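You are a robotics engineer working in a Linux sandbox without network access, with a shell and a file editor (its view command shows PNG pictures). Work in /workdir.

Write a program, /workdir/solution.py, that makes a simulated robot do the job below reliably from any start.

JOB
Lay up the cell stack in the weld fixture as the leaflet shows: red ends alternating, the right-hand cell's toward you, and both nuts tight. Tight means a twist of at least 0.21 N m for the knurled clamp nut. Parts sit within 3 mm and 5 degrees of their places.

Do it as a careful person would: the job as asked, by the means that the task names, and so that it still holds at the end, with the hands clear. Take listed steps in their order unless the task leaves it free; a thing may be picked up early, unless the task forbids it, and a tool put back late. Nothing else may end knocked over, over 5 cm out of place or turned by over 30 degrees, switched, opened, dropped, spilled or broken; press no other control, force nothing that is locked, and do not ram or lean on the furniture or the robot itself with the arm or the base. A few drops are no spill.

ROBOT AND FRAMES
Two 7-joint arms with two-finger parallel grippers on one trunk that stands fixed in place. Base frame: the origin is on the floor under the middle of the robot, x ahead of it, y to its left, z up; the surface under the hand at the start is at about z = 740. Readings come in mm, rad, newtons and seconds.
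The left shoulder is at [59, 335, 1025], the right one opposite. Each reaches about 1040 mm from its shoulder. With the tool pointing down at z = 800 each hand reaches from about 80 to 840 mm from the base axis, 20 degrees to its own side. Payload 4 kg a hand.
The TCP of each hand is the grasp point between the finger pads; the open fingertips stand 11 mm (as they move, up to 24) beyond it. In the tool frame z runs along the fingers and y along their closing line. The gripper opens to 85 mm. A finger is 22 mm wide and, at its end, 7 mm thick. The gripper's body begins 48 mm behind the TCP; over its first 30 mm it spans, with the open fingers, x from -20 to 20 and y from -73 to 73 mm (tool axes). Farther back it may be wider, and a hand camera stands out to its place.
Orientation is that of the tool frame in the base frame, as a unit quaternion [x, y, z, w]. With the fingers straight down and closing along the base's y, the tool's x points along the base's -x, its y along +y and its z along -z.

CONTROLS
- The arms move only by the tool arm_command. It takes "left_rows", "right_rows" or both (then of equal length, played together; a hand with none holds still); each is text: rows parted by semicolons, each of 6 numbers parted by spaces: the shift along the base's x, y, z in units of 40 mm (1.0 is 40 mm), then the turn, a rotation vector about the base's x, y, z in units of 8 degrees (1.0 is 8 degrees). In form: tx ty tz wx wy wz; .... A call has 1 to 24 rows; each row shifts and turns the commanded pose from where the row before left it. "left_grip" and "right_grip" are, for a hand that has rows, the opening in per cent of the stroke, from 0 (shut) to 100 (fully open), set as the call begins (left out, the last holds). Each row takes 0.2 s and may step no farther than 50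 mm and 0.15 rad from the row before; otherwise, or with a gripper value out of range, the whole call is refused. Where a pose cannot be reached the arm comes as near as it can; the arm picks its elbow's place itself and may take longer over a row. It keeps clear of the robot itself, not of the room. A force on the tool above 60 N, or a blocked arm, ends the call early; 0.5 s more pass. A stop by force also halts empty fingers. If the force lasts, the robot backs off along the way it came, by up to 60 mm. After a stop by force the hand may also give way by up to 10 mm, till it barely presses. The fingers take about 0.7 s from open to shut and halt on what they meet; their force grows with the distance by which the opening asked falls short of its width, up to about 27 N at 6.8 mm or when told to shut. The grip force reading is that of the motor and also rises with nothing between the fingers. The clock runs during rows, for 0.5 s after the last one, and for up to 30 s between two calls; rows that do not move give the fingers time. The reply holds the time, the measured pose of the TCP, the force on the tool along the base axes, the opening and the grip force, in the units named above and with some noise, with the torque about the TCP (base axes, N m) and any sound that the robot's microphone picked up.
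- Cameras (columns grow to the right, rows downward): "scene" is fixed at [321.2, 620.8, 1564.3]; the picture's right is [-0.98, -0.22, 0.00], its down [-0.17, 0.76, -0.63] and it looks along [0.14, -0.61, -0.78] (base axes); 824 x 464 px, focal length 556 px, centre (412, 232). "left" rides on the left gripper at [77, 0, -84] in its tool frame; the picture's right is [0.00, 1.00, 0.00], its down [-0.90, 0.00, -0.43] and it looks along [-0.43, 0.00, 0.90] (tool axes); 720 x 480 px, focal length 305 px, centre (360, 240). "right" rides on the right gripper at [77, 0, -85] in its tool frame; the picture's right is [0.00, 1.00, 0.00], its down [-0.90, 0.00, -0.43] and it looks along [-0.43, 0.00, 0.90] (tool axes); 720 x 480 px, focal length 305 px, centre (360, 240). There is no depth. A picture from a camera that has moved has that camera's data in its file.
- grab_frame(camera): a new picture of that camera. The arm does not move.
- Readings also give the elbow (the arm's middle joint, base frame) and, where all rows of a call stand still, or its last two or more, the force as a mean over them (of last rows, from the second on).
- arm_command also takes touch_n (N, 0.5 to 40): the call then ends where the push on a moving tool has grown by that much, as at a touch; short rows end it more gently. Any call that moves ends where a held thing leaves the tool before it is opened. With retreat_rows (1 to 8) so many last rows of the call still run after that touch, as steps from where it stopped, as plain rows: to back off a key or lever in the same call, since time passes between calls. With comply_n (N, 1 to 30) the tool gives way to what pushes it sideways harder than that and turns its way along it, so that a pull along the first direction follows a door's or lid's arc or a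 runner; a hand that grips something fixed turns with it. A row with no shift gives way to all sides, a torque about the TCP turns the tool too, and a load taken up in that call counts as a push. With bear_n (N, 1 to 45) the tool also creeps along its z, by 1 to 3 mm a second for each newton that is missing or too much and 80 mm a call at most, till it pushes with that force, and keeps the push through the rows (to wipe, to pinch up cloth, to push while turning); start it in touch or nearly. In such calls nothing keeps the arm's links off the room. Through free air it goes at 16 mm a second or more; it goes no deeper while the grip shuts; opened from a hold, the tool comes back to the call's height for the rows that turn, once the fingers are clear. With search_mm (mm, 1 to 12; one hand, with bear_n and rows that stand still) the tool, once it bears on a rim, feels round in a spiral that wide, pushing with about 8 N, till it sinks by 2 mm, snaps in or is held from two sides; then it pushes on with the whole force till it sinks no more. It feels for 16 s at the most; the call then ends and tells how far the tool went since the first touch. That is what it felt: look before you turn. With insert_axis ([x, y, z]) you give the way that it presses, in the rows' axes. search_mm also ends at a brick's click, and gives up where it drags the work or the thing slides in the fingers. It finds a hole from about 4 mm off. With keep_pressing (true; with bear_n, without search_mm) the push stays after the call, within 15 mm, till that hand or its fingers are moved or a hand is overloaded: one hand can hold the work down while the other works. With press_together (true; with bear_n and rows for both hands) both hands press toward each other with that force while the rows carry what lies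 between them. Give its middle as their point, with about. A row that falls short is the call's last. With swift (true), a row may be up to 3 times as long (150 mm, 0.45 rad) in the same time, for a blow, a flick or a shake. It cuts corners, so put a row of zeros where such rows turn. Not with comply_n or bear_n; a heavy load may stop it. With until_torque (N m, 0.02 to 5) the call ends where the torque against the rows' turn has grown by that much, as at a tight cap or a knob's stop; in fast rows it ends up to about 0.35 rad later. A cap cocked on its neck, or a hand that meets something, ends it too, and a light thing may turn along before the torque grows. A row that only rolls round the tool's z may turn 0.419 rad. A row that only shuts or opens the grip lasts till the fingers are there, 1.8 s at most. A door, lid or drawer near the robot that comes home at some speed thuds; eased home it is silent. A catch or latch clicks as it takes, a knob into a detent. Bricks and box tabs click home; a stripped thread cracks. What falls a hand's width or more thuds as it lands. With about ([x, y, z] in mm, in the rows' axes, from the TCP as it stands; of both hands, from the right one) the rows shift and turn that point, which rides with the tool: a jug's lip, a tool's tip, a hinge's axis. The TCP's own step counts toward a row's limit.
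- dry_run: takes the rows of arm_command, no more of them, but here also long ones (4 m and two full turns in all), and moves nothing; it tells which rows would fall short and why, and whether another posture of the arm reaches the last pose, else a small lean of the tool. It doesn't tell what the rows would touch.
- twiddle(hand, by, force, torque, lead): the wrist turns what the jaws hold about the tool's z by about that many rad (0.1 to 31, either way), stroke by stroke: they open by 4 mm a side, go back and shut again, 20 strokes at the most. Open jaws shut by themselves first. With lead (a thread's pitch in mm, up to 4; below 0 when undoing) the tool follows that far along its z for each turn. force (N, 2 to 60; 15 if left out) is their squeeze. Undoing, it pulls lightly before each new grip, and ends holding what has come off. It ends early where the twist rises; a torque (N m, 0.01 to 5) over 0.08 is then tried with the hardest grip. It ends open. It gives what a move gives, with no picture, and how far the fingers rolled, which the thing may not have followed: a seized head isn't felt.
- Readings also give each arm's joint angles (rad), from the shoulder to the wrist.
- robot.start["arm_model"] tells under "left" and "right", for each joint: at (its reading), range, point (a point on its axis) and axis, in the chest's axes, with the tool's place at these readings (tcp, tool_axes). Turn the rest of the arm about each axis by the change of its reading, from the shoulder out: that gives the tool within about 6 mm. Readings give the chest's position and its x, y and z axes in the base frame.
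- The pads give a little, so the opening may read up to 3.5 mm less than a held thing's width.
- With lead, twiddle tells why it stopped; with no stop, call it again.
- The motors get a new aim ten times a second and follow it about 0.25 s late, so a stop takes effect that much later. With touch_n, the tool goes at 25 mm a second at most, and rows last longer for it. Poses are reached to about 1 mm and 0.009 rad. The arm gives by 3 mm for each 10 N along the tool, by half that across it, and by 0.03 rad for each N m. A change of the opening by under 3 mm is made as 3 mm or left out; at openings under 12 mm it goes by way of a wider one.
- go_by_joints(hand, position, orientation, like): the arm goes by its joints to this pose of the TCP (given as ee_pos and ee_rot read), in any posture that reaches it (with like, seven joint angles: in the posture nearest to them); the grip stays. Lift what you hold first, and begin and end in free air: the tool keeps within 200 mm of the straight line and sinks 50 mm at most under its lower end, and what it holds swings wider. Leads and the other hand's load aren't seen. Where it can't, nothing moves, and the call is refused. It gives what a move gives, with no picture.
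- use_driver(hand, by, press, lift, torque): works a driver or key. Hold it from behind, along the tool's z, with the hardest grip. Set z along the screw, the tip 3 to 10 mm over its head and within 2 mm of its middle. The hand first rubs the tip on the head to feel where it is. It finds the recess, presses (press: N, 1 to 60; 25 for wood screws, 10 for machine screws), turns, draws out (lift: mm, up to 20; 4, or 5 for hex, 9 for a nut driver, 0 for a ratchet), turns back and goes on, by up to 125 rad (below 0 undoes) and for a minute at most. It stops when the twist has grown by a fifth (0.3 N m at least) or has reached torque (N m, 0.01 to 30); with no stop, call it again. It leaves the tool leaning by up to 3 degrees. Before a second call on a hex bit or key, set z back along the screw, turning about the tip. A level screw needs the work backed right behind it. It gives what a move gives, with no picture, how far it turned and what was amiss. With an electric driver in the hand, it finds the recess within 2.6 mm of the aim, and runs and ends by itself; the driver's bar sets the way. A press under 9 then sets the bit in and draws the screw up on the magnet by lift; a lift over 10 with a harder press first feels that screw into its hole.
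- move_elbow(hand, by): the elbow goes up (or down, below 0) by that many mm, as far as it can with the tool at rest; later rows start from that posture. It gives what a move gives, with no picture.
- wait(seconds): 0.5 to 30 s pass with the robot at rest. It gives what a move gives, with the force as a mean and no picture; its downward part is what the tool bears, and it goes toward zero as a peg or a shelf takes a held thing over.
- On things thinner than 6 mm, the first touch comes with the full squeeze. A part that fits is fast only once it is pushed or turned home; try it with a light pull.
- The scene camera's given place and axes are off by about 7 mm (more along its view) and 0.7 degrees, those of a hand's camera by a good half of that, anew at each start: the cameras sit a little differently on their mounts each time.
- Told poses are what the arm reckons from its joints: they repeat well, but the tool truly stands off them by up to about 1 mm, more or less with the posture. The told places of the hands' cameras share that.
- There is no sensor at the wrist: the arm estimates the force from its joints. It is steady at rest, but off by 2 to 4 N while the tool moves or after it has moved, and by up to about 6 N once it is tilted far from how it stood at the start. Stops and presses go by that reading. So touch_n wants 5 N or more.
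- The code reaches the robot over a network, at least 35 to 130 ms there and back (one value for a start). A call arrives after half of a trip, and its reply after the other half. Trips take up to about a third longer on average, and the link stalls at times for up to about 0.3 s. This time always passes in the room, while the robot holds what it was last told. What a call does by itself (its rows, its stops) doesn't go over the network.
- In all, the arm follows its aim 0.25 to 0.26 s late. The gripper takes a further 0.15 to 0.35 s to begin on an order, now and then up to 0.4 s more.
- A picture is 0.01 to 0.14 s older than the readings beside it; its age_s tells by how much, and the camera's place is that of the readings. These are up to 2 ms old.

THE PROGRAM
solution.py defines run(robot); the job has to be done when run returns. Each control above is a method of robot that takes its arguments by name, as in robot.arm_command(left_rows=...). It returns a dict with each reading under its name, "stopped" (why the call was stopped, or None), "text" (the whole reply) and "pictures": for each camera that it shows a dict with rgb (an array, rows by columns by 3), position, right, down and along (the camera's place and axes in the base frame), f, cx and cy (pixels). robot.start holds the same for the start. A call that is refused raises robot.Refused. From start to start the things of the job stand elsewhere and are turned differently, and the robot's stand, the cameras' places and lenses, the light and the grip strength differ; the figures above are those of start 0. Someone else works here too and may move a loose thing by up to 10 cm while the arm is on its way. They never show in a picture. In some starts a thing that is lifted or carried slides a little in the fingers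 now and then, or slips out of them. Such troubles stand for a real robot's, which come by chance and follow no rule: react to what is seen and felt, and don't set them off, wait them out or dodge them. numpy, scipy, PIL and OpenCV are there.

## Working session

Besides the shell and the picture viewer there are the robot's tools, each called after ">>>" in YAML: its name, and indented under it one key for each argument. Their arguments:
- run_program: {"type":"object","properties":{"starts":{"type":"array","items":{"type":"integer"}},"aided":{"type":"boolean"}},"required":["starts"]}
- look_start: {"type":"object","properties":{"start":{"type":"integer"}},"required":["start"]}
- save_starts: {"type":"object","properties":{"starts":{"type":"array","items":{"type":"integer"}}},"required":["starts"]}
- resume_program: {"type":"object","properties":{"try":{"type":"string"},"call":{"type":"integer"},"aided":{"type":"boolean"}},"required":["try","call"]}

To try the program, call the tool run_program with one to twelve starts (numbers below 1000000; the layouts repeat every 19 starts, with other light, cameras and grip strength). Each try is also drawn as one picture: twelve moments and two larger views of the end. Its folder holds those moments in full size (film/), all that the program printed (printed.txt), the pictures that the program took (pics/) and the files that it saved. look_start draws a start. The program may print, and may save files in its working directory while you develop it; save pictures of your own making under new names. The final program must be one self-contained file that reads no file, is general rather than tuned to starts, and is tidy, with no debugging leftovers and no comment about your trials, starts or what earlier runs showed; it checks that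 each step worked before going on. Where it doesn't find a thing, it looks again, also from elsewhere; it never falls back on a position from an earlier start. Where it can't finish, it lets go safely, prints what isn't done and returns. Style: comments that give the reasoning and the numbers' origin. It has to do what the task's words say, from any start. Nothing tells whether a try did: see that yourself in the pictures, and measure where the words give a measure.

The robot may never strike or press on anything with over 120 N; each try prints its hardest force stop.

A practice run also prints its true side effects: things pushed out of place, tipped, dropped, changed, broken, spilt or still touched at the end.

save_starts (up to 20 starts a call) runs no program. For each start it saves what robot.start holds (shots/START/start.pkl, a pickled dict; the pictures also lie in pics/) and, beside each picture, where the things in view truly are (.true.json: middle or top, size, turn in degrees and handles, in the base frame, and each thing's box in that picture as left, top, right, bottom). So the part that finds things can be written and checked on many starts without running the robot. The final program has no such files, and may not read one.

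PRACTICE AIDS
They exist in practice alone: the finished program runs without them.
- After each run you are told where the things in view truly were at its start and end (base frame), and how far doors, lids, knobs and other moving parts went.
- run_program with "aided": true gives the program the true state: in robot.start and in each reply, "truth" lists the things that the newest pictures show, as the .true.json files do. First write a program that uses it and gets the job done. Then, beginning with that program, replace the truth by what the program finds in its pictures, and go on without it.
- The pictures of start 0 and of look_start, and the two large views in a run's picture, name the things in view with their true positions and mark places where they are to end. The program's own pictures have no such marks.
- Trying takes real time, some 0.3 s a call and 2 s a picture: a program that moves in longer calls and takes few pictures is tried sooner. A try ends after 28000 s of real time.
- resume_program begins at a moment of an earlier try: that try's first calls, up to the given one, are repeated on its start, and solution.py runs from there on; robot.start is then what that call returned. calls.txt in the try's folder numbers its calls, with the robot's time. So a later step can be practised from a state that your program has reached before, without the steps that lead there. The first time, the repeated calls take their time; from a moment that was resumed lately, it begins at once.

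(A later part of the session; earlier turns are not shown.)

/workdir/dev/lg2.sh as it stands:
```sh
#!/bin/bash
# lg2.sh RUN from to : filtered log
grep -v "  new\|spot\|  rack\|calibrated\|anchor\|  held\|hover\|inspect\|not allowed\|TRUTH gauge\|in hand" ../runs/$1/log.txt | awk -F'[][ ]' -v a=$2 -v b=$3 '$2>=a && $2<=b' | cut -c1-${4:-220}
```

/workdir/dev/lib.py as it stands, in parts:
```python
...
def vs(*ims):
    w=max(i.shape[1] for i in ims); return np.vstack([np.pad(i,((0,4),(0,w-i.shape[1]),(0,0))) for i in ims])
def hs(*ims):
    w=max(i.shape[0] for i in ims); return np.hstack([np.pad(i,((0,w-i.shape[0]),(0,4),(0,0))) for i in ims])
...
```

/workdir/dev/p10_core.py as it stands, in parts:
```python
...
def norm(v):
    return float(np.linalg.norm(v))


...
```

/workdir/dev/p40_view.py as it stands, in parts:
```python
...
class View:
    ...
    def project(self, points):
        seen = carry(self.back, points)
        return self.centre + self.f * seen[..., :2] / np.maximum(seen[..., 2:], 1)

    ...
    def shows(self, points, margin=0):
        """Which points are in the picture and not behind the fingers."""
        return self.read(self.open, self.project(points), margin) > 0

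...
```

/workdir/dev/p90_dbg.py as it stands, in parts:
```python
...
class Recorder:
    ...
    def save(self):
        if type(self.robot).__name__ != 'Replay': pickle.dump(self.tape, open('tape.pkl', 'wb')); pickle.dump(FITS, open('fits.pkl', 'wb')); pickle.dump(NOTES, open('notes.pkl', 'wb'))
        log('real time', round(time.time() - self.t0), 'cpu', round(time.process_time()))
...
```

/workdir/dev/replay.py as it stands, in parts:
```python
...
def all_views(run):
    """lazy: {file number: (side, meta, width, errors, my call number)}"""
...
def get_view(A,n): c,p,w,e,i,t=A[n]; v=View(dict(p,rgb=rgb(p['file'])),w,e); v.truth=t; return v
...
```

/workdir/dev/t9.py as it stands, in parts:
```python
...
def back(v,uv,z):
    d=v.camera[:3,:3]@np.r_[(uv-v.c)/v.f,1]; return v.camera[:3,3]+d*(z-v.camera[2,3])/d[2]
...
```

```bash
cd /workdir/dev; cat p30*.py
```

```text
# ---------------------------------------------------------------- the things of the job
# Sizes in mm, measured by fitting these shapes to close pictures. Each thing's frame is under
# the middle of its foot; in the finished stack its axes are the fixture's (x away from the
# robot, y to the left), or those turned by half a turn.

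class Kind(Shape):
    """A sort of thing: its shape, and the patches of colour by which it is first spotted."""

    def __init__(self, name, count, height, period, step, colours):
        super().__init__(step)
        self.name, self.count, self.height, self.colours = name, count, height, colours
        self.period = period        # the turn (degrees) after which it looks the same; 0: round
        self.mass = 0.0             # kg, where it matters
        self.patches = []           # (colour, points); the search starts from the very first point
        self.skin = []              # (colour, point, normal) on all sides, to find it when it has fallen

    def paint(self, colour, xs, ys, z):
        self.patches.append((colour, np.array([(x, y, z) for x in xs for y in ys], float)))
        if colour in self.colours:
            self.skin += [(colour, point, Z) for point in self.patches[-1][1]]

    def paint_ring(self, colour, half_x, half_y, z):
        a = np.radians(np.arange(15, 360, 30))
        self.patches.append((colour, np.c_[half_x * np.cos(a), half_y * np.sin(a), z + 0 * a]))

    def coat(self, colour, low, high, faces):
        """Skin along the rims of some of a box's faces, which are given by their normals."""
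        low, high = np.array(low, float), np.array(high, float)
        for face in faces:
            lines = [[(a, b)[int(n > 0)]] if n else np.linspace(a + 2, b - 2, 2 + int((b - a) / 22))
                     for a, b, n in zip(low, high, face)]
            self.skin += [(colour, point, face) for point in np.array(list(itertools.product(*lines)))
                          if (np.minimum(point - low, high - point) < 2.1).sum() > 1]

    def coat_rod(self, colour, radius, z0, z1):
        for out in (pose(yaw=yaw)[:3, 0] for yaw in range(0, 360, 36)):
            self.skin += [(colour, radius * out + z * Z, out) for z in (z0 + 2, z1 - 2)]
            self.skin += [(colour, (radius - 2) * out + z * Z, face) for z, face in ((z0, -Z), (z1, Z))]


PITCH = 30.33           # of the cells and the separators' slots
PLATE_Y = 63.4          # the pressure plates' slots
STUD_Y = 96.0
TERMINAL_X = 55.0
FLOOR, COMB_TOP, STUD_TOP = 14.0, 62.0, 128.0


def make_fixture():
    kind = Kind('weld fixture', 1, STUD_TOP, 180, 3.0, ('slate', 'cream', 'pale'))
    kind.frame(0, 0, 12.2, 96.9, 116.9)
    kind.solid((-96.9, -116.9, 0), (96.9, 116.9, 12.2))
    for a in (-1, 1):
        # The combs' walls are upright to 58.3; above that their teeth are chamfered.
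        kind.solid((a * 74.8, -80, 0), (a * 92, 80, 58.3))
        kind.solid((a * 77.3, -78, 58.3), (a * 89.5, 78, COMB_TOP))
        kind.edge((a * 92, -80, 58.3), (a * 92, 80, 58.3), a * X, a * X)
        kind.edge((a * 92, -80, FLOOR), (a * 92, 80, FLOOR), a * X, a * X)
        for b in (-1, 1):
            kind.ring(a * 86, b * 106, 14.35, 3.7)
            kind.edge((a * 74.8, b * 80, 58.3), (a * 92, b * 80, 58.3), Z, b * Y)
            kind.edge((a * 92, b * 80, FLOOR), (a * 92, b * 80, 58.3), a * X, b * Y)
            for tooth in ((2, PITCH - 2), (PITCH + 2, 59), (68, 80)):
                for z in (FLOOR, 58.3):
                    kind.edge(*[(a * 74.8, b * y, z) for y in tooth], -a * X, -a * X)
                for y in tooth:
                    kind.edge((a * 74.8, b * y, FLOOR), (a * 74.8, b * y, 58.3), -a * X, -a * X)
        kind.rod(0, a * STUD_Y, 7, FLOOR, 104)
        kind.rod(0, a * STUD_Y, 4, 104, STUD_TOP)
        kind.ring(0, a * STUD_Y, 104, 7)
        kind.ring(0, a * STUD_Y, STUD_TOP, 3.3)
    for a in (-1, 1):
        kind.paint('cream', (a * 84,), (15, -15, 45, -45, 74, -74), COMB_TOP)
        kind.paint('slate', (-75, -55, -35, 35, 55, 75), (a * 109,), FLOOR)
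        kind.paint('no slate', (-70, -45, 45, 70), (a * 124,), FLOOR)
    kind.paint('slate', (-30, 0, 30), (-50, 0, 50), FLOOR)
    return kind


def make_leaflet():
    """An A3 tent card, 424 wide, that leans back by 30 degrees from its foot line."""
    kind = Kind('leaflet', 1, 260, 360, 6.0, ('grey',))
    for z in range(0, 260, 20):
        kind.solid((0.577 * z, -215, z), (200, 215, z + 20))
    return kind


RACK_FLOOR = 5.0


def make_rack(name, half_x, half_y, height, slots):
    """Two rows of teeth on a base. slots: for each its y, its half width and the kind it takes."""
    kind = Kind(name, 1, height, 180, 3.0, ('dark',))
    kind.slots = slots
    kind.frame(0, 0, RACK_FLOOR, half_x, half_y)
    kind.solid((-half_x, -half_y, 0), (half_x, half_y, RACK_FLOOR))
    walls = [-half_y] + [y + a * half for y, half, _ in slots for a in (-1, 1)] + [half_y]
    for a, y0, y1 in ((a, *tooth) for a in (-1, 1) for tooth in zip(walls[::2], walls[1::2])):
        kind.block((a * 37.3, y0, RACK_FLOOR), (a * 52.8, y1, height))
        kind.solid((a * 39, y0 + 1.5, height), (a * 51, y1 - 1.5, height + 2.7))        # the chamfered top
    return kind


def make_sheet(name, count, thickness, height, colour, face_colour):
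    kind = Kind(name, count, height, 180, 2.0, (face_colour,))
    kind.bevel = 0.5
    kind.block((-80, -thickness / 2, 0), (80, thickness / 2, height))
    kind.coat(face_colour, *kind.boxes[0], (Y, -Y) if thickness < 5 else (X, -X, Y, -Y, Z, -Z))
    # Only the top edge spans the whole length when it is seen from above.
    for a in (-1, 1):
        kind.paint(colour, (a * 73, a * 77), (0,), height)
        kind.paint('no ' + colour, (a * 85, a * 90), (0,), height)
    kind.paint(colour, np.arange(-60, 61, 20), (0,), height)
    return kind


def make_cell():
    """Its x points to the red end."""
    kind = Kind('cell', 4, 91, 360, 2.0, ('blue', 'pale', 'red', 'dark'))
    kind.mass = 0.72
    kind.block((-73.8, -13, 0), (73.8, 13, 91))
    kind.coat('blue', *kind.boxes[0], (X, -X, Y, -Y, -Z))
    kind.frame(0, 0, 91.6, 10.2, 5.1)                   # the vent
    for a, colour in ((1, 'red'), (-1, 'dark')):
        kind.frame(a * TERMINAL_X, 0, 94.2, 10, 8.6)
        kind.solid((a * 45, -8.6, 91), (a * 65, 8.6, 94.2))
        kind.edge((a * 24.15, -12, 91), (a * 24.15, 12, 91), Z, Z)
        kind.paint(colour, (a * 28, a * 40.5, a * 69.5), (-8, 8), 91)
        kind.paint('pale', (a * 51, a * 59), (-4, 4), 94.2)
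    kind.paint('pale', (-19, -8, 8, 19), (-8, 0, 8), 91)
    return kind


def make_carrier():
    kind = Kind('busbar carrier', 1, 25, 360, 2.5, ('dark', 'red'))
    kind.coat('dark', (-74, -66, 0), (74, 66, 8), (Z, -Z))
    kind.coat('dark', (-14.7, -110, 0), (14.7, 110, 8), (Z, -Z))
    kind.solid((-74, -66, 0), (74, 66, 8))
    kind.solid((-14.7, -110, 0), (14.7, 110, 8))
    kind.solid((-11, -50, 8), (11, 50, 22.7))
    kind.solid((-9.1, -50, 22.7), (9.1, 50, 24.6))
    kind.frame(0, 0, 24.6, 9.1, 50)
    kind.frame(-30.5, -46.2, 8, 8.7, 12.15)             # the red label
    kind.frame(-TERMINAL_X, 0, 8, 13.15, 27.15)
    kind.paint('red', (-36, -25), (-54.5, -38), 8)
    kind.paint('dark', (-4, 4), (-40, -15, 15, 40), 25)
    kind.paint('dark', (-28, 32), (-25, 0, 25), 8)
    for a in (-1, 1):
        kind.edge((a * 74, -66, 8), (a * 74, 66, 8), Z, Z)
        kind.edge((-14.7, a * 110, 8), (14.7, a * 110, 8), Z, Z)
        kind.ring(0, a * STUD_Y, 8, 4.55)
        for b in (-1, 1):
            kind.edge((b * 14.7, a * 66, 8), (b * 74, a * 66, 8), Z, Z)
            kind.edge((b * 14.7, a * 66, 8), (b * 14.7, a * 110, 8), Z, Z)
        kind.frame(TERMINAL_X, a * PITCH, 8, 13.15, 27.15)
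        kind.frame(-TERMINAL_X, a * 1.5 * PITCH, 8, 13.15, 11.7)
        kind.paint('dark', (-10, 10), (a * 78, a * 104), 8)
        kind.paint('bench', (a * TERMINAL_X,), (-45, -15, 15, 45), 4)
    return kind


def make_nut():
    kind = Kind('clamp nut', 2, 15.5, 0, 1.5, ('brass',))
    for z, face in ((15, Z), (0.5, -Z)):
        kind.ring(0, 0, z, 14.65, face)
        kind.ring(0, 0, z, 4.4, face)
    kind.rod(0, 0, 14.5, 0, 15)
    kind.coat_rod('brass', 14, 0, 15)
    kind.paint_ring('brass', 10, 10, 15)
    kind.paint_ring('no brass', 25, 25, 10)
    kind.paint_ring('bench', 27, 27, 8)
    return kind


def make_lug(name, colour):
    kind = Kind(name, 1, 22.2, 180, 1.2, (colour, 'metal'))
    kind.frame(0, 0, 2, 12, 10.5)
    kind.frame(0, 0, 0, 12, 10.5, -Z)
    kind.solid((-12, -10.5, 0), (12, 10.5, 2))
    kind.coat('metal', *kind.boxes[0], (-Z,))
    kind.rod(0, 0, 7.75, 2, 20.3)
    kind.coat_rod(colour, 7.5, 3, 20.3)
    kind.ring(0, 0, 20.3, 7.75)
    kind.ring(0, 0, 22.2, 4)
    kind.paint_ring(colour, 6.2, 6.2, 19)
    kind.paint('metal', (0,), (0,), 22.2)
    kind.paint('metal', (-9.5, 9.5), (-8, 8), 2)
    kind.paint_ring('bench', 24, 24, 6)
    return kind


def make_bridge():
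    kind = Kind('bridge busbar', 3, 20, 180, 1.5, ('orange', 'metal'))
    kind.frame(0, 0, 2.5, 12, 26)
    kind.frame(0, 0, 0, 12, 26, -Z)
    kind.solid((-12, -26, 0), (12, 26, 2.4))
    kind.coat('metal', *kind.boxes[0], (-Z,))
    kind.block((-12, -7.9, 2.5), (12, 7.9, 17.8))
    kind.coat('orange', *kind.boxes[1], (X, -X, Y, -Y))
    kind.paint('orange', (0, -8, 8), (0, -4, 4), 19)
    for a in (-1, 1):
        kind.paint('metal', (-8, 0, 8), (a * 17, a * 23), 2.5)
    kind.paint_ring('bench', 24, 38, 5)
    return kind


FIXTURE, LEAFLET = make_fixture(), make_leaflet()
SEPARATOR = make_sheet('separator', 3, 3, 80, 'yellow', 'yellow')
PLATE = make_sheet('pressure plate', 2, 7.6, 83.5, 'pale', 'grey')
CELL, CARRIER, NUT, BRIDGE = make_cell(), make_carrier(), make_nut(), make_bridge()
RED_LUG, BLACK_LUG = make_lug('red pole lug', 'red'), make_lug('black pole lug', 'dark')
SHEETS, LUGS, BUSBARS = (SEPARATOR, PLATE), (RED_LUG, BLACK_LUG), (BRIDGE, RED_LUG, BLACK_LUG)
PARTS = (CELL, CARRIER, SEPARATOR, PLATE, BRIDGE, NUT, RED_LUG, BLACK_LUG)      # large ones first
RACKS = (make_rack('sheet rack', 75, 100, 30, [(y, 5, PLATE) if abs(y) == 80 else (y, 2.3, SEPARATOR) for y in range(-80, 81, 40)]),
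         make_rack('cell rack', 80, 116, 21, [(y, 14.25, CELL) for y in range(-87, 88, 58)]))


def fingertip(width):
    """How far the fingertips stand beyond the TCP: the fingers swing on links 57 mm long."""
    return math.sqrt(57.15 ** 2 - (36.6 - (85 - width) / 2) ** 2) - 32.9


def make_fingers(width):
    """The fingers and their links at an opening, in the tool frame."""
    shape, tip, half = Shape(2.0), fingertip(width), width / 2
    shape.solid((-20, -40, -90), (20, 40, -52))
    for a in (-1, 1):
        for half_x, y0, y1, z0, z1 in ((11, half, half + 7.5, tip - 7, tip),
                                       (11, half, half + 12, tip - 41, tip - 7),
                                       (13.5, half, half + 21, tip - 46, tip - 41),
                                       (13.5, half, half + 31, tip - 62, tip - 46),
                                       (18, half / 2, 62 + width / 7, -100, tip - 58)):
            shape.solid((-half_x, a * y0, z0), (half_x, a * y1, z1))
    return shape


@functools.lru_cache(64)
def make_gripper(width):
    """The fingers with the gripper's body, the camera and the wrist."""
    shape = make_fingers(width)
    shape.solid((-55, -45, -130), (45, 45, -80))
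    shape.solid((60, -25, -125), (102, 25, -80))
    shape.solid((-55, -55, -310), (88, 55, -125))
    return shape


def make_open_pads():
    """The edges of the open fingers that show their place to the hand's own camera."""
    shape = Shape(1.0)
    for a in (-1, 1):
        shape.edge((-11, a * 42.55, -24), (-11, a * 42.55, 8), -a * Y, -a * Y)
        shape.edge((-8, a * 42.55, 11), (8, a * 42.55, 11), -a * Y, -a * Y)
        shape.edge((11, a * 43.9, -26.5), (11, a * 48.8, -26.5), X, X)
        for y in (43.9, 48.8):
            shape.edge((11, a * y, -26.5), (11, a * y, 7), X, X)
    return shape
```

```bash
cd /workdir/dev; cat p20*.py | head -130; cat replay.py lib.py t46.py t45.py t40.py
```

```text
# ---------------------------------------------------------------- shapes and edge fitting

class Shape:
    """The edges of a thing that show in pictures, and the solids that hide things behind it."""

    def __init__(self, step=3.0):
        self.step = step
        self.bevel = 0.2                    # how far (mm) an edge may seem to be off, as it is rounded
        self.rows = np.zeros((0, 4, 3))     # point, tangent, normals of the two faces
        self.lines = np.zeros(0, int)       # the number of the edge that each row is on
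        self.boxes = []                     # (low corner, high corner)
        self.rods = []                      # upright: (x, y, radius, z0, z1, outline shows)

    def _add(self, points, tangents, face_a, face_b):
        parts = np.broadcast_arrays(points, tangents, face_a, face_b)
        self.lines = np.r_[self.lines, np.full(len(points), len(self.rows))]
        self.rows = np.concatenate([self.rows, np.stack(parts, 1)])

    def edge(self, a, b, face_a, face_b):
        a, b = np.array(a, float), np.array(b, float)
        count = max(3, round(norm(b - a) / self.step))
        along = (np.arange(count)[:, None] + 1) / (count + 1)
        self._add(a + along * (b - a), unit(b - a), face_a, face_b)

    def frame(self, x, y, z, half_x, half_y, face=Z):
        """The outline of a level rectangle that is seen from one side only."""
        for s in (-1, 1):
            self.edge((x - half_x, y + s * half_y, z), (x + half_x, y + s * half_y, z), face, face)
            self.edge((x + s * half_x, y - half_y, z), (x + s * half_x, y + half_y, z), face, face)

    def ring(self, x, y, z, radius, face=Z):
        a = np.linspace(0, 2 * np.pi, max(12, round(6.3 * radius / self.step)), endpoint=False)
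        out = np.stack([np.cos(a), np.sin(a), 0 * a], 1)
        for arc in np.array_split(out, 4):
            self._add(np.array([x, y, z]) + radius * arc, np.cross(Z, arc), face, face)

    def solid(self, low, high):
        self.boxes.append((np.minimum(low, high).astype(float), np.maximum(low, high).astype(float)))

    def block(self, low, high):
        """A solid box with its twelve edges."""
        self.solid(low, high)
        ends, axes = np.array(self.boxes[-1]), np.eye(3)
        for i, j, k in ((0, 1, 2), (1, 2, 0), (2, 0, 1)):
            for sj, sk in itertools.product((0, 1), repeat=2):
                a, b = ends.copy()
                a[j] = b[j] = ends[sj, j]
                a[k] = b[k] = ends[sk, k]
                self.edge(a, b, axes[j] * (2 * sj - 1), axes[k] * (2 * sk - 1))

    def rod(self, x, y, radius, z0, z1, outline=True):
        self.rods.append((x, y, radius, z0, z1, outline))

    def facing(self, eye):
        """Points, tangents and numbers of the edges that face an eye, all in the shape's frame."""
        points, tangents, face_a, face_b = self.rows.transpose(1, 0, 2)
        to_eye = eye - points
        keep = ((to_eye * face_a).sum(1) > 0) | ((to_eye * face_b).sum(1) > 0)
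        points, tangents, lines = [points[keep]], [tangents[keep]], [self.lines[keep]]
        for x, y, radius, z0, z1, outline in self.rods:
            far = math.hypot(eye[0] - x, eye[1] - y)
            if outline and far > 2 * radius:
                z = np.arange(z0 + 2, z1 - 1, self.step)
                for side in (-1, 1):
                    a = math.atan2(eye[1] - y, eye[0] - x) + side * math.acos(radius / far)
                    points.append(np.c_[x + radius * math.cos(a) + 0 * z, y + radius * math.sin(a) + 0 * z, z])
                    tangents.append(np.tile(Z, (len(z), 1)))
                    lines.append(np.full(len(z), len(self.rows) + len(lines)))
        return np.concatenate(points), np.concatenate(tangents), np.concatenate(lines)

    def meets(self, eye, ray, grow):
        """After how many of its lengths each ray from the eye meets the solids, grown by so many mm."""
        ray = np.where(np.abs(ray) < 1e-9, 1e-9, ray)
        spans = []
        for low, high in self.boxes:
            a, b = (low - grow - eye) / ray, (high + grow - eye) / ray
            spans.append((np.minimum(a, b).max(1), np.maximum(a, b).min(1)))
        for x, y, radius, z0, z1, _ in self.rods:
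            off, flat = eye[:2] - (x, y), (ray[:, :2] ** 2).sum(1)
            mid = -(ray[:, :2] @ off) / flat
            half = np.sqrt(np.maximum(mid ** 2 - (off @ off - (radius + grow) ** 2) / flat, 0))
            a, b = (z0 - grow - eye[2]) / ray[:, 2], (z1 + grow - eye[2]) / ray[:, 2]
            spans.append((np.maximum(mid - half, np.minimum(a, b)), np.minimum(mid + half, np.maximum(a, b))))
        hits = [np.where(np.maximum(start, 0) < end, start, np.inf) for start, end in spans]
        return np.min(hits + [np.full(len(ray), np.inf)], 0)

    def hides(self, eye, points, grow):
        """Which points lie behind the solids, seen from the eye."""
        ray = points - eye
        return self.meets(eye, ray, grow) < 1 - (1.0 + 2 * max(grow, 0)) / np.linalg.norm(ray, axis=1)


def solids(placed):
    """The solids of some (shape, pose) pairs as boxes: middles, axes (as rows), half sizes."""
    boxes = [(T, np.array(low), np.array(high)) for shape, T in placed for low, high in shape.boxes
             + [((x - r, y - r, z0), (x + r, y + r, z1)) for x, y, r, z0, z1, _ in shape.rods]]
    return (np.array([carry(T, (low + high) / 2) for T, low, high in boxes]),
            np.array([T[:3, :3].T for T, _, _ in boxes]),
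            np.array([(high - low) / 2 for _, low, high in boxes]))


def moved(boxes, T):
    return carry(T, boxes[0]), boxes[1] @ T[:3, :3].T, boxes[2]


def bounds(boxes):
    """The low and high corners of the upright box round each of the boxes."""
    half = (np.abs(boxes[1]) * boxes[2][..., None]).sum(1)
    return boxes[0] - half, boxes[0] + half


def gaps(a, b, enough):
    """The least distance from each of some boxes to some others (below 0: they overlap), by the
    15 axes along which a pair of boxes can be apart. It may come out short, never long."""
    (low_a, high_a), (low_b, high_b) = bounds(a), bounds(b)
    i, j = np.nonzero(np.maximum(low_a[:, None] - high_b, low_b - high_a[:, None]).max(2) < enough)
    across = np.cross(a[1][i, :, None], b[1][j, None]).reshape(-1, 9, 3)
    axes = np.concatenate([a[1][i], b[1][j], across / (np.linalg.norm(across, axis=2, keepdims=True) + 1e-9)], 1)
    apart = np.abs(axes @ (b[0][j] - a[0][i])[..., None])[..., 0]
    for boxes, k in ((a, i), (b, j)):
        apart -= (np.abs(axes @ boxes[1][k].transpose(0, 2, 1)) * boxes[2][k, None]).sum(2)
    least = np.full(len(low_a), float(enough))
    np.minimum.at(least, i, apart.max(1))
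    return least


def gap(a, b, enough=40.0):
    return gaps(a, b, enough).min()
# replays a recorded try offline with the program that ran it, and keeps the inputs of every fit
from lib import *
import lib,sys,io,contextlib
from PIL import Image
class End(BaseException): pass
class Replay:
    class Refused(Exception): pass
    def __init__(s,run,stop=None):
        s.dir=f'{HERE}/../runs/{run}'; s.tape=pickle.load(open(s.dir+'/tape.pkl','rb')); s.i=0; s.stop=stop
        s.files=sorted((f for f in glob.glob(s.dir+'/pics/*.png') if not os.path.basename(f).startswith('000')),key=lambda f:int(os.path.basename(f).split('_')[0])); s.k=0
        s.start=s.tape[0][2]
        for c,p in s.start['pictures'].items(): p['file']=f'{s.dir}/pics/000_{c}.png'; p['rgb']=rgb(p['file'])
    def __getattr__(s,name):
        def call(**kw):
            s.i+=1
            if s.i>=len(s.tape) or (s.stop and s.i>s.stop): raise End()
            n,k,r=s.tape[s.i]
            if n!=name: print('DIVERGED at',s.i,n,name,file=sys.stderr); raise End()
            if isinstance(r,str): raise s.Refused(r)
            r=dict(r)
            if r.get('pictures'):
                r['pictures']={c:dict(p,rgb=rgb(s.files[s.k]),file=s.files[s.k]) for c,p in r['pictures'].items()}; s.k+=1
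            return r
        return call
def rgb(f): return np.array(Image.open(f).convert('RGB'))
KINDS={k.name:k for k in (*PARTS,*RACKS,FIXTURE,LEAFLET)}
def replay(run,stop=None,current=False,quiet=True):
    ns={}; exec(compile(open(f'{HERE}/../solution.py' if current else f'{HERE}/../runs/{run}/solution.py').read(),'sol','exec'),ns); fits=[]
    V=ns['View']; i0,c0,s0=V.__init__,V.correct,ns['settle']
    def init(s,p,w,e): s.raw=({k:v for k,v in p.items() if k!='rgb'},w); i0(s,p,w,e)
    def corr(s,e): s.err=np.array(e); c0(s,e)
    def settle(views,kind,T,spread,reach,others=(),about=None,**kw):
        out=s0(views,kind,T,spread,reach,others,about,**kw); by=sys._getframe(1).f_code.co_name
        if by=='best_fit': by=sys._getframe(2).f_code.co_name; by=sys._getframe(3).f_code.co_name if by=='refit' else by
        if by not in('<genexpr>','sightings'): fits.append(dict(call=ns['CALLS'][0],by=by,views=[(*v.raw,v.err) for v in views],kind=kind.name,T=T,out=out[0],score=out[1],others=[(k.name,P) for k,P in others],about=about,spread=spread,reach=reach))
        return out
    V.__init__,V.correct,ns['settle']=init,corr,settle
    job=ns['Job'](ns['Recorder'](Replay(run,stop)))
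    with contextlib.redirect_stdout(io.StringIO() if quiet else sys.stdout):
        try: job.do()
        except End: pass
        except ns['Trouble'] as t: print('Trouble',t)
    return job,fits,ns
def fits(run):
    f=f'{HERE}/../runs/{run}/fits.pkl'
    if not os.path.exists(f): pickle.dump(replay(run)[1],open(f,'wb'))
    F=pickle.load(open(f,'rb'))
    for f in F: f['run']=run; f['kind']=KINDS.get(f['kind']); f['others']=[(KINDS[k],P) for k,P in f['others'] if k in KINDS]
    return F
def files(run): return sorted((f for f in glob.glob(f'{HERE}/../runs/{run}/pics/*.png') if not os.path.basename(f).startswith('000')),key=lambda f:int(os.path.basename(f).split('_')[0]))
def view_of(run,p,w,e): return View(dict(p,rgb=rgb(p['file'] if 'n' not in p else files(run)[p['n']-1])),w,e)
def views(f): return [view_of(f['run'],*v) for v in f['views']]
def notes(run):
    N=pickle.load(open(f'{HERE}/../runs/{run}/notes.pkl','rb'))
    for n in N: n['run']=run; n['kind']=KINDS[n['kind']]
    return N
def grid(ims,cols,scale=1):
    im=vs(*[hs(*ims[i:i+cols]) for i in range(0,len(ims),cols)])
    return cv2.resize(im,None,fx=scale,fy=scale,interpolation=cv2.INTER_AREA) if scale!=1 else im
def all_views(run):
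    """lazy: {file number: (side, meta, width, errors, my call number)}"""
    tape=pickle.load(open(f'{HERE}/../runs/{run}/tape.pkl','rb')); S=pickle.load(open(f'{HERE}/../runs/{run}/snaps.pkl','rb'))
    s=S[max(S)]; err=dict(zip(('right','left'),[h[0] for h in s['hands']])); fs=files(run); out={}; k=0; w={'left':85,'right':85}
    n=sum(1 for t in tape[1:] if isinstance(t[2],dict) and t[2].get('pictures')); k=len(fs)-n
    for i,(name,kw,r) in enumerate(tape):
        if not isinstance(r,dict): continue
        for c in w: w[c]=r.get(c+'_width',w[c])
        if i and r.get('pictures'):
            for c,p in r['pictures'].items():
                if c!='scene': out[int(os.path.basename(fs[k]).split('_')[0])]=(c,dict(p,file=fs[k]),w[c],err[c],i,r.get('truth'))
                k+=1
    return out,S
def get_view(A,n): c,p,w,e,i,t=A[n]; v=View(dict(p,rgb=rgb(p['file'])),w,e); v.truth=t; return v
def things_of(s): return [(KINDS[n],T) for n,T,*_ in s['things']]
def triangulate(views,pixels):
    M=np.zeros((3,3)); b=np.zeros(3)
    for v,p in zip(views,pixels):
        d=unit(v.camera[:3,:3]@np.r_[(np.array(p)-v.centre)/v.f,1]); P=np.eye(3)-np.outer(d,d); M+=P; b+=P@v.camera[:3,3]
    return np.linalg.solve(M,b)
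def ortho(v,T,z,xr,yr,s=4):
    """top view of the plane z in frame T; x up, y left"""
    xs=np.arange(xr[1],xr[0],-1/s); ys=np.arange(yr[1],yr[0],-1/s); P=np.stack(np.meshgrid(xs,ys,[z],indexing='ij'),-1)[:,:,0]
    im=np.clip(v.sample(v.project(carry(T,P))),0,255).astype(np.uint8).copy()
    for x in range(int(xr[0])//20*20+20,int(xr[1]),20): r=int((xr[1]-x)*s); cv2.line(im,(0,r),(8,r),(255,255,0)); cv2.putText(im,str(x),(10,r+4),0,.4,(255,255,0))
    for y in range(int(yr[0])//20*20+20,int(yr[1]),20): c=int((yr[1]-y)*s); cv2.line(im,(c,0),(c,8),(255,255,0)); cv2.putText(im,str(y),(c-10,20),0,.4,(255,255,0))
    return im
import glob, os, pickle, json, time
HERE=os.path.dirname(os.path.abspath(__file__))
for f in sorted(glob.glob(HERE+'/p[0-9]*.py')): exec(compile(open(f).read(),f,'exec'))
np.set_printoptions(precision=2,suppress=True,linewidth=170)
def save(n,im): cv2.imwrite(n,np.ascontiguousarray(im[...,::-1]))
def vs(*ims):
    w=max(i.shape[1] for i in ims); return np.vstack([np.pad(i,((0,4),(0,w-i.shape[1]),(0,0))) for i in ims])
def hs(*ims):
    w=max(i.shape[0] for i in ims); return np.hstack([np.pad(i,((0,w-i.shape[0]),(0,4),(0,0))) for i in ims])
def overlay(v,items,zoom=2,pad=None,mask=False):
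    im=np.clip(v.image,0,255).astype(np.uint8)
    if mask: im[v.open==0]=im[v.open==0]//2+np.uint8([60,0,60])
    im=cv2.resize(im,None,fx=zoom,fy=zoom,interpolation=cv2.INTER_CUBIC); A=[np.zeros((0,2))]
    for shape,T,others in items:
        e=Edges(v,shape,T,2,others); uv=v.project(carry(T,e.points)); A.append(uv)
        met=(e.strength*np.exp(-.5*((e.found-e.across(v,T)[:,None])/.8)**2)).max(1,initial=0)
        for p,m in zip(uv,met): cv2.circle(im,tuple(np.round(((p+.5)*zoom-.5)*16).astype(int)),18,(0,255,0) if m>.4 else (255,0,255),-1,cv2.LINE_AA,4)
    A=np.concatenate(A)
    if pad is not None and len(A):
        lo=np.maximum(A.min(0)-pad,0).astype(int)*zoom; hi=(A.max(0)+pad).astype(int)*zoom; im=im[lo[1]:hi[1],lo[0]:hi[0]]
    return np.ascontiguousarray(im[::-1,::-1])
def shot(n):
    st=pickle.load(open(f'{HERE}/../shots/{n}/start.pkl','rb')); T={}
    for c in ('scene','left','right'):
        for t in json.load(open(f'{HERE}/../shots/{n}/pics/000_{c}.true.json'))['things']: T[(t['name'],tuple(t['centre']))]=t
    px=[t['centre'] for t in T.values() if t['name']=='pressure plate']; F=np.array([px[0][0]-45,(px[0][1]+px[1][1])/2+261,740])
    return st,list(T.values()),F
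from t45 import *
ims=[]; lib.VERBOSE=True
for run,cc in [a.split(':') for a in sys.argv[1:]]:
  for A,S,c,kind,near,old in cases(run):
    if c!=int(cc): continue
    ns=[n for n in sorted(A) if A[n][4]<=c][-4:]; vs_=[get_view(A,n) for n in ns]; b=bench_at(S,c)
    tr=vs_[-1].truth; tr=tr['things'] if isinstance(tr,dict) else tr
    for t in list(b.things):
        if t.kind is kind and (not true_near(tr,kind,t.pose) or t.fallen and norm(t.middle[:2]-near[:2])<60): b.things.remove(t)
    print([(t.kind.name,show(t.pose)) for t in b.things if t.kind in SHEETS],true_all(tr,kind))
    cl=[Clues(v,kind,b) for v in vs_]; sc,th=fallen_sighting(vs_,kind,b,near,180)
    for v,k in zip(vs_,cl):
        w=np.uint8(np.clip(np.stack([k.worth[0],k.worth[-1],k.worth[-1]],-1)*127+127,0,255))
        ims.append(vs(overlay(v,[(kind,th.pose,b.others())],1),w[::-1,::-1]))
save('../v/m.png',grid(ims,4,.5))
# finder test on recorded search rounds: python3 t45.py [filter]
from t34 import *
import re,sys,lib
def cases(run):
    A,S=all_views(run)
    for l in open(f'/workdir/runs/{run}/log.txt'):
        m=re.match(r'\[(\d+) \d+s\]\s+sighting ([a-z ]+) \[([^\]]*)\] (\S+)',l)
        if m: yield A,S,int(m[1]),KINDS[m[2]],np.array(m[3].split(),float),m[4]
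def bench_at(S,c):
    s=S[max(k for k in S if k<=c)]; return bench_of(s)
if __name__=='__main__':
    ims=[]
    for run in sys.argv[2:]:
        for A,S,c,kind,near,old in cases(run):
            if sys.argv[1] not in kind.name+' all' or c>450: continue
            ns=[n for n in sorted(A) if A[n][4]<=c][-4:]; vs_=[get_view(A,n) for n in ns]; b=bench_at(S,c)
            tr=[t for t in (vs_[-1].truth['things'] if isinstance(vs_[-1].truth,dict) else vs_[-1].truth or [])]
            for t in list(b.things):
                if t.kind in PARTS and t.kind is kind and not true_near(tr,kind,t.pose) or t.kind is kind and t.fallen and norm(t.middle[:2]-near[:2])<75: b.things.remove(t)
            t0=time.time(); sc,th=fallen_sighting(vs_,kind,b,near,180)
            print(run,c,kind.name,near[:2],'old',old,'new %.2f'%sc,show(th.pose),true_near(tr,kind,th.pose),'%.0fs'%(time.time()-t0),flush=True)
# offline planner test on fallen poses
from replay import *
import sys
def job_of(run,snap=None):
    S=pickle.load(open(f'/workdir/runs/{run}/snaps.pkl','rb')); s=S[min(k for k in S if k>=(snap or 0))]
    class R: start=pickle.load(open(f'/workdir/runs/{run}/tape.pkl','rb'))[0][2]
    job=Job(R); restore(job,s); return job
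def rest_on_floor(kind,T,z=740): return shifted(T,(z-bounds(solids([(kind,T)]))[0][:,2].min())*Z)
def report(job,thing,tag=''):
    t=time.time(); p=Planner(job.hands,job.bench,thing); place=next(q for q in job.places if q.kind is thing.kind and not q.move); t1=time.time()
    d=p.direct(place); i=p.indirect(place); m=min(d+i,key=lambda m:m.cost,default=None)
    print(tag,thing.kind.name[:9],show(inv(job.fixture.pose)@thing.pose@pose((0,0,thing.kind.height/2))),'picks',len(p.picks),'direct',len(d),'ind',len(i),'t %.1f %.1f'%(t1-t,time.time()-t1),
          '' if m is None else ('%s %.1f %s %s'%(m.hand.side,m.cost,'relay' if m.relay else 'direct' if m.place else 'stage',gshow(m.grasp))))
    return m
if __name__=='__main__':
    job=job_of('020_start4'); F=job.fixture.pose; rng=np.random.default_rng(1)
    for t in job.bench.things: print(t.kind.name,show(inv(F)@t.pose))
    for kind,rests in ((SEPARATOR,[pose(roll=90)]),(PLATE,[pose(roll=90)]),(CELL,[pose(roll=90)]),(NUT,[pose(roll=90)]),(RED_LUG,[pose(roll=100),pose(pitch=101)]),(BRIDGE,[pose(pitch=90),pose(roll=180),pose(roll=133)])):
        thing=job.bench.loose(kind)[0]; old=thing.pose
        for rest in rests:
          for n in range(4):
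            for _ in range(500):
                T=rest_on_floor(kind,F@pose((rng.uniform(-200,50),rng.uniform(-300,300),0),rng.uniform(0,360))@rest@pose((0,0,-kind.height/2)))
                if gap(solids([(kind,T)]),solids(job.bench.others(thing)))>10: break
            thing.pose=T; report(job,thing)
        thing.pose=old
```

```bash
cd /workdir/dev; ls ../runs | tail -22; ./lg2.sh 031_start42 0 9999 220 | tail -30; cat x_drop.py
```

```text
026_start30
026_start5
027_start21
028_start100
028_start112
028_start116
028_start33
028_start34
028_start35
029_start36
029_start37
029_start38
029_start39
029_start40
029_start41
030_start42
030_start43
030_start44
030_start45
030_start46
030_start47
031_start42
[9 1047s]   sighting cell [519.07 320.91 740.  ] 0.31 (564.77 409.16 751.92 | 90.33 0.20 -61.14) TRUTH (array([-2.17, -1.23,  1.35]), 90, 105.0)
[10 1047s] STAGE cell RESCUE  left cost 6.2 raise side [55  0 94  0  0 90] w 20 depth 2.2 lean -88 (564.77 409.16 751.92 | 90.33 0.20 -61.14) -> (576.22 415.47 738.92 | 0.00 0.00 -61.34)
[15 1084s]   way False (-0.55 0.02 0.49 | 0.15 0.13 -0.21) [-1.7  0.9 -2.5]
[17 1086s]   gripped 20.7 31.5 [-1.5  1.7 -2.5] (-2.95 0.42 0.17 | 0.12 0.24 -0.32)
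[17 1086s] swing -88.0
[19 1088s]   raised 3 want 72 20.7 [-0.5  1.4 -4.9] [([529.0, 389.0, 766.0], 74, -151.0)] [([529.0, 389.0, 766.0], 74, -151.0)]
[21 1089s]   raised 7 want 48 20.7 [-2.1 -2.1 -4.3] [([541.0, 396.0, 779.0], 50, -151.0)] [([541.0, 396.0, 779.0], 50, -151.0)]
[23 1091s]   raised 11 want 24 20.7 [-2.5 -0.9 -1.7] [([559.0, 406.0, 787.0], 29, -150.0)] [([559.0, 406.0, 787.0], 29, -150.0)]
[25 1092s]   raised 15 want 0 20.7 [-2.  -0.5  5.9] [([577.0, 416.0, 788.0], 5, -150.0)] [([577.0, 416.0, 788.0], 5, -150.0)]
[28 1096s] [([581.0, 418.0, 787.0], 0, -150.0)]
[28 1096s] Traceback (most recent call last):
[28 1096s] real time 55 cpu 34
# dev only: lets things fall on purpose, to practise the recovery
DROP = dict(kinds={'cell': 1, 'busbar carrier': 1, 'clamp nut': 1, 'bridge busbar': 1, 'red pole lug': 1}, steps=9, seed=3, left=None, rng=None)
_follow, _lift, _jinit = Hand.follow, Job.lift, Job.__init__
def _jinit2(job, robot):
    _jinit(job, robot); job.steps = job.steps[:DROP['steps']]
    DROP['rng'] = np.random.default_rng(int(abs(robot.start['right_ee_pos'][0] * 1000 + robot.start['left_ee_pos'][1] * 10)) + DROP['seed'])
Job.__init__ = _jinit2
def _lift2(job, move):
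    DROP['left'] = None
    if not move.rescue and DROP['kinds'].get(move.thing.kind.name, 0) > 0 and not getattr(move.thing, 'again', 0):
        DROP['kinds'][move.thing.kind.name] -= 1; DROP['left'] = int(DROP['rng'].integers(3, 24))
    _lift(job, move)
Job.lift = _lift2
def _follow2(hand, poses, width=None):
    n = DROP['left']
    if hand.load and n is not None:
        if n < len(poses) - 1 or len(poses) > 11:
            n = min(n, len(poses) - 2); DROP['left'] = None; log('INJECT drop', hand.load.kind.name, n, len(poses))
            if n: hand.command(poses[:n + 1])
            hand.command(poses[n:n + 4], hand.width + 12); hand.grip(0)
            log('INJECT did not fall'); return
        DROP['left'] -= len(poses) - 1
    _follow(hand, poses, width)
Hand.follow = _follow2
```

```bash
cd /workdir/dev; grep -n "nut" ../runs/030_start43/log.txt | cut -c1-230 | head -30; echo; grep -n "nut" ../runs/030_start46/log.txt | cut -c1-230 | head -14; grep -i -A12 '"clamp nut"' ../shots/100/pics/000_scene.true.json | head -60 | tr -d '\n ' | cut -c1-700
```

```text
21:[39 78s]   new clamp nut (356.93 -29.80 737.96 | 0.00 0.01 0.00) 0.61
22:[39 78s]   new clamp nut (397.19 -255.46 739.30 | 0.04 -0.05 -0.00) 0.66
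220:[402 633s] left nut   left cost 0.8 place side [  0   0  16   0   0 120] w 30 depth 11.5 lean 0 (356.93 -29.80 737.96 | 0.00 0.01 0.00) -> (546.53 -68.58 865.00 | 0.00 0.00 0.06)
227:[415 655s] INJECT drop clamp nut 0 3
229:[417 658s] TROUBLE the clamp nut slipped out of the fingers
230:[427 677s]   new clamp nut (598.18 -8.89 739.30 | 0.04 -0.06 -0.00) 0.66
231:[428 677s] left nut   left cost 1.4 place side [ 0  0 16  0  0 30] w 30 depth 11.5 lean 0 (397.19 -255.46 739.30 | 0.04 -0.05 -0.00) -> (546.53 -68.58 865.00 | 0.00 0.00 90.06)
255:[466 1021s] TROUBLE the clamp nut could not be taken as it lay
256:[475 1044s]   new clamp nut (597.90 -8.73 739.16 | 0.04 -0.03 -0.00) 0.66
257:[475 1044s] TROUBLE the clamp nut could not be taken as it lay
258:[484 1071s]   new clamp nut (598.08 -8.50 739.51 | 0.02 0.01 -0.00) 0.67
259:[484 1071s] TROUBLE the clamp nut could not be taken as it lay
260:[493 1098s]   new clamp nut (598.24 -8.48 739.05 | 0.00 0.00 -0.00) 0.67
261:[493 1098s] TROUBLE the clamp nut could not be taken as it lay
262:[502 1124s]   new clamp nut (598.17 -8.45 738.94 | 0.00 0.01 -0.00) 0.69
263:[502 1124s] TROUBLE the clamp nut could not be taken as it lay
264:[511 1149s]   new clamp nut (598.16 -8.50 739.43 | -0.04 0.05 -0.00) 0.64
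265:[511 1149s] TROUBLE the clamp nut could not be taken as it lay
266:[520 1177s]   new clamp nut (598.57 -8.38 739.55 | 0.04 -0.03 -0.00) 0.68
267:[520 1177s] TROUBLE the clamp nut could not be taken as it lay
268:[529 1204s]   new clamp nut (598.68 -8.88 740.41 | 0.03 -0.01 -0.00) 0.65
269:[531 1216s] STAGE clamp nut   right cost 14.0 place side [ 0  0 16  0  0  0] w 30 depth 11.5 lean -24 (598.68 -8.88 740.41 | 0.03 -0.01 -0.00) -> (326.64 -164.83 740.00 | 0.00 0.00 0.00)
277:[549 1245s] right nut   right cost 0.9 place side [   0    0   16    0    0 -150] w 30 depth 11.5 lean 0 (326.64 -164.83 740.00 | 0.00 0.00 0.00) -> (546.75 -260.58 865.00 | 0.00 0.00 0.06)

19:[36 68s]   new clamp nut (477.32 -177.97 739.90 | -0.02 -0.09 0.00) 0.67
20:[36 68s]   new clamp nut (477.06 47.96 739.95 | -0.02 -0.05 0.00) 0.69
253:[497 903s] left nut   left cost 1.5 place side [  0   0  16   0   0 150] w 30 depth 11.5 lean 0 (477.32 -177.97 739.90 | -0.02 -0.09 0.00) -> (648.04 31.62 865.00 | 0.00 0.00 0.05)
257:[507 921s] INJECT drop clamp nut 7 12
258:[510 926s] TROUBLE the clamp nut slipped out of the fingers
259:[518 943s]   new clamp nut (687.66 72.68 734.31 | -0.01 -0.07 0.00) 0.68
260:[519 943s] left nut   left cost 1.6 place side [  0   0  16   0   0 120] w 30 depth 11.5 lean 0 (477.06 47.96 739.95 | -0.02 -0.05 0.00) -> (648.04 31.62 865.00 | 0.00 0.00 0.05)
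285:[553 1195s] TROUBLE the clamp nut could not be taken as it lay
286:[562 1215s]   new clamp nut (687.81 72.65 734.42 | -0.01 -0.01 0.00) 0.69
287:[562 1215s] TROUBLE the clamp nut could not be taken as it lay
288:[571 1240s]   new clamp nut (687.87 72.46 734.05 | 0.01 -0.04 -0.00) 0.68
289:[571 1240s] TROUBLE the clamp nut could not be taken as it lay
290:[580 1265s]   new clamp nut (687.82 72.42 734.24 | -0.02 -0.05 0.00) 0.69
291:[580 1265s] TROUBLE the clamp nut could not be taken as it lay
```

```bash
cd /workdir/dev; cat > t60.py <<'E'
from replay import *
import sys
def crops(run,P,lo,hi,maxn=8,r=26,size=200):
    A,S=all_views(run); out=[]
    for n in sorted(A):
        if not lo<=A[n][4]<=hi: continue
        v=get_view(A,n); P=np.array(P,float)
        if not v.shows(P,30): continue
        uv=v.project(P); d=norm(v.camera[:3,3]-P); el=math.degrees(math.asin((v.camera[2,3]-P[2])/d)); z=(v.back[:3,:3]@P+v.back[:3,3])[2]; k=r*v.f/z
        im=cv2.getRectSubPix(np.uint8(np.clip(v.image,0,255)),(int(2*k),int(2*k)),tuple(map(float,uv)))
        im=cv2.resize(im,(size,size),interpolation=cv2.INTER_CUBIC)[::-1,::-1].copy(); cv2.putText(im,'%d el%d d%d'%(A[n][4],el,d),(2,12),0,.45,(255,255,255))
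        out.append((el+d/12,im))
    out.sort(key=lambda o:o[0]); return [o[1] for o in out[:maxn]]
if __name__=='__main__':
    rows=[crops('030_start43',(598,-9,750),419,535,6),crops('030_start46',(688,73,745),510,590,6),crops('030_start43',(397,-255,748),0,440,6),crops('030_start46',(477,48,748),0,530,6)]
    save('../v/m.png',vs(*[hs(*r) for r in rows]))
E
python3 t60.py
```

```text
(no output)
```

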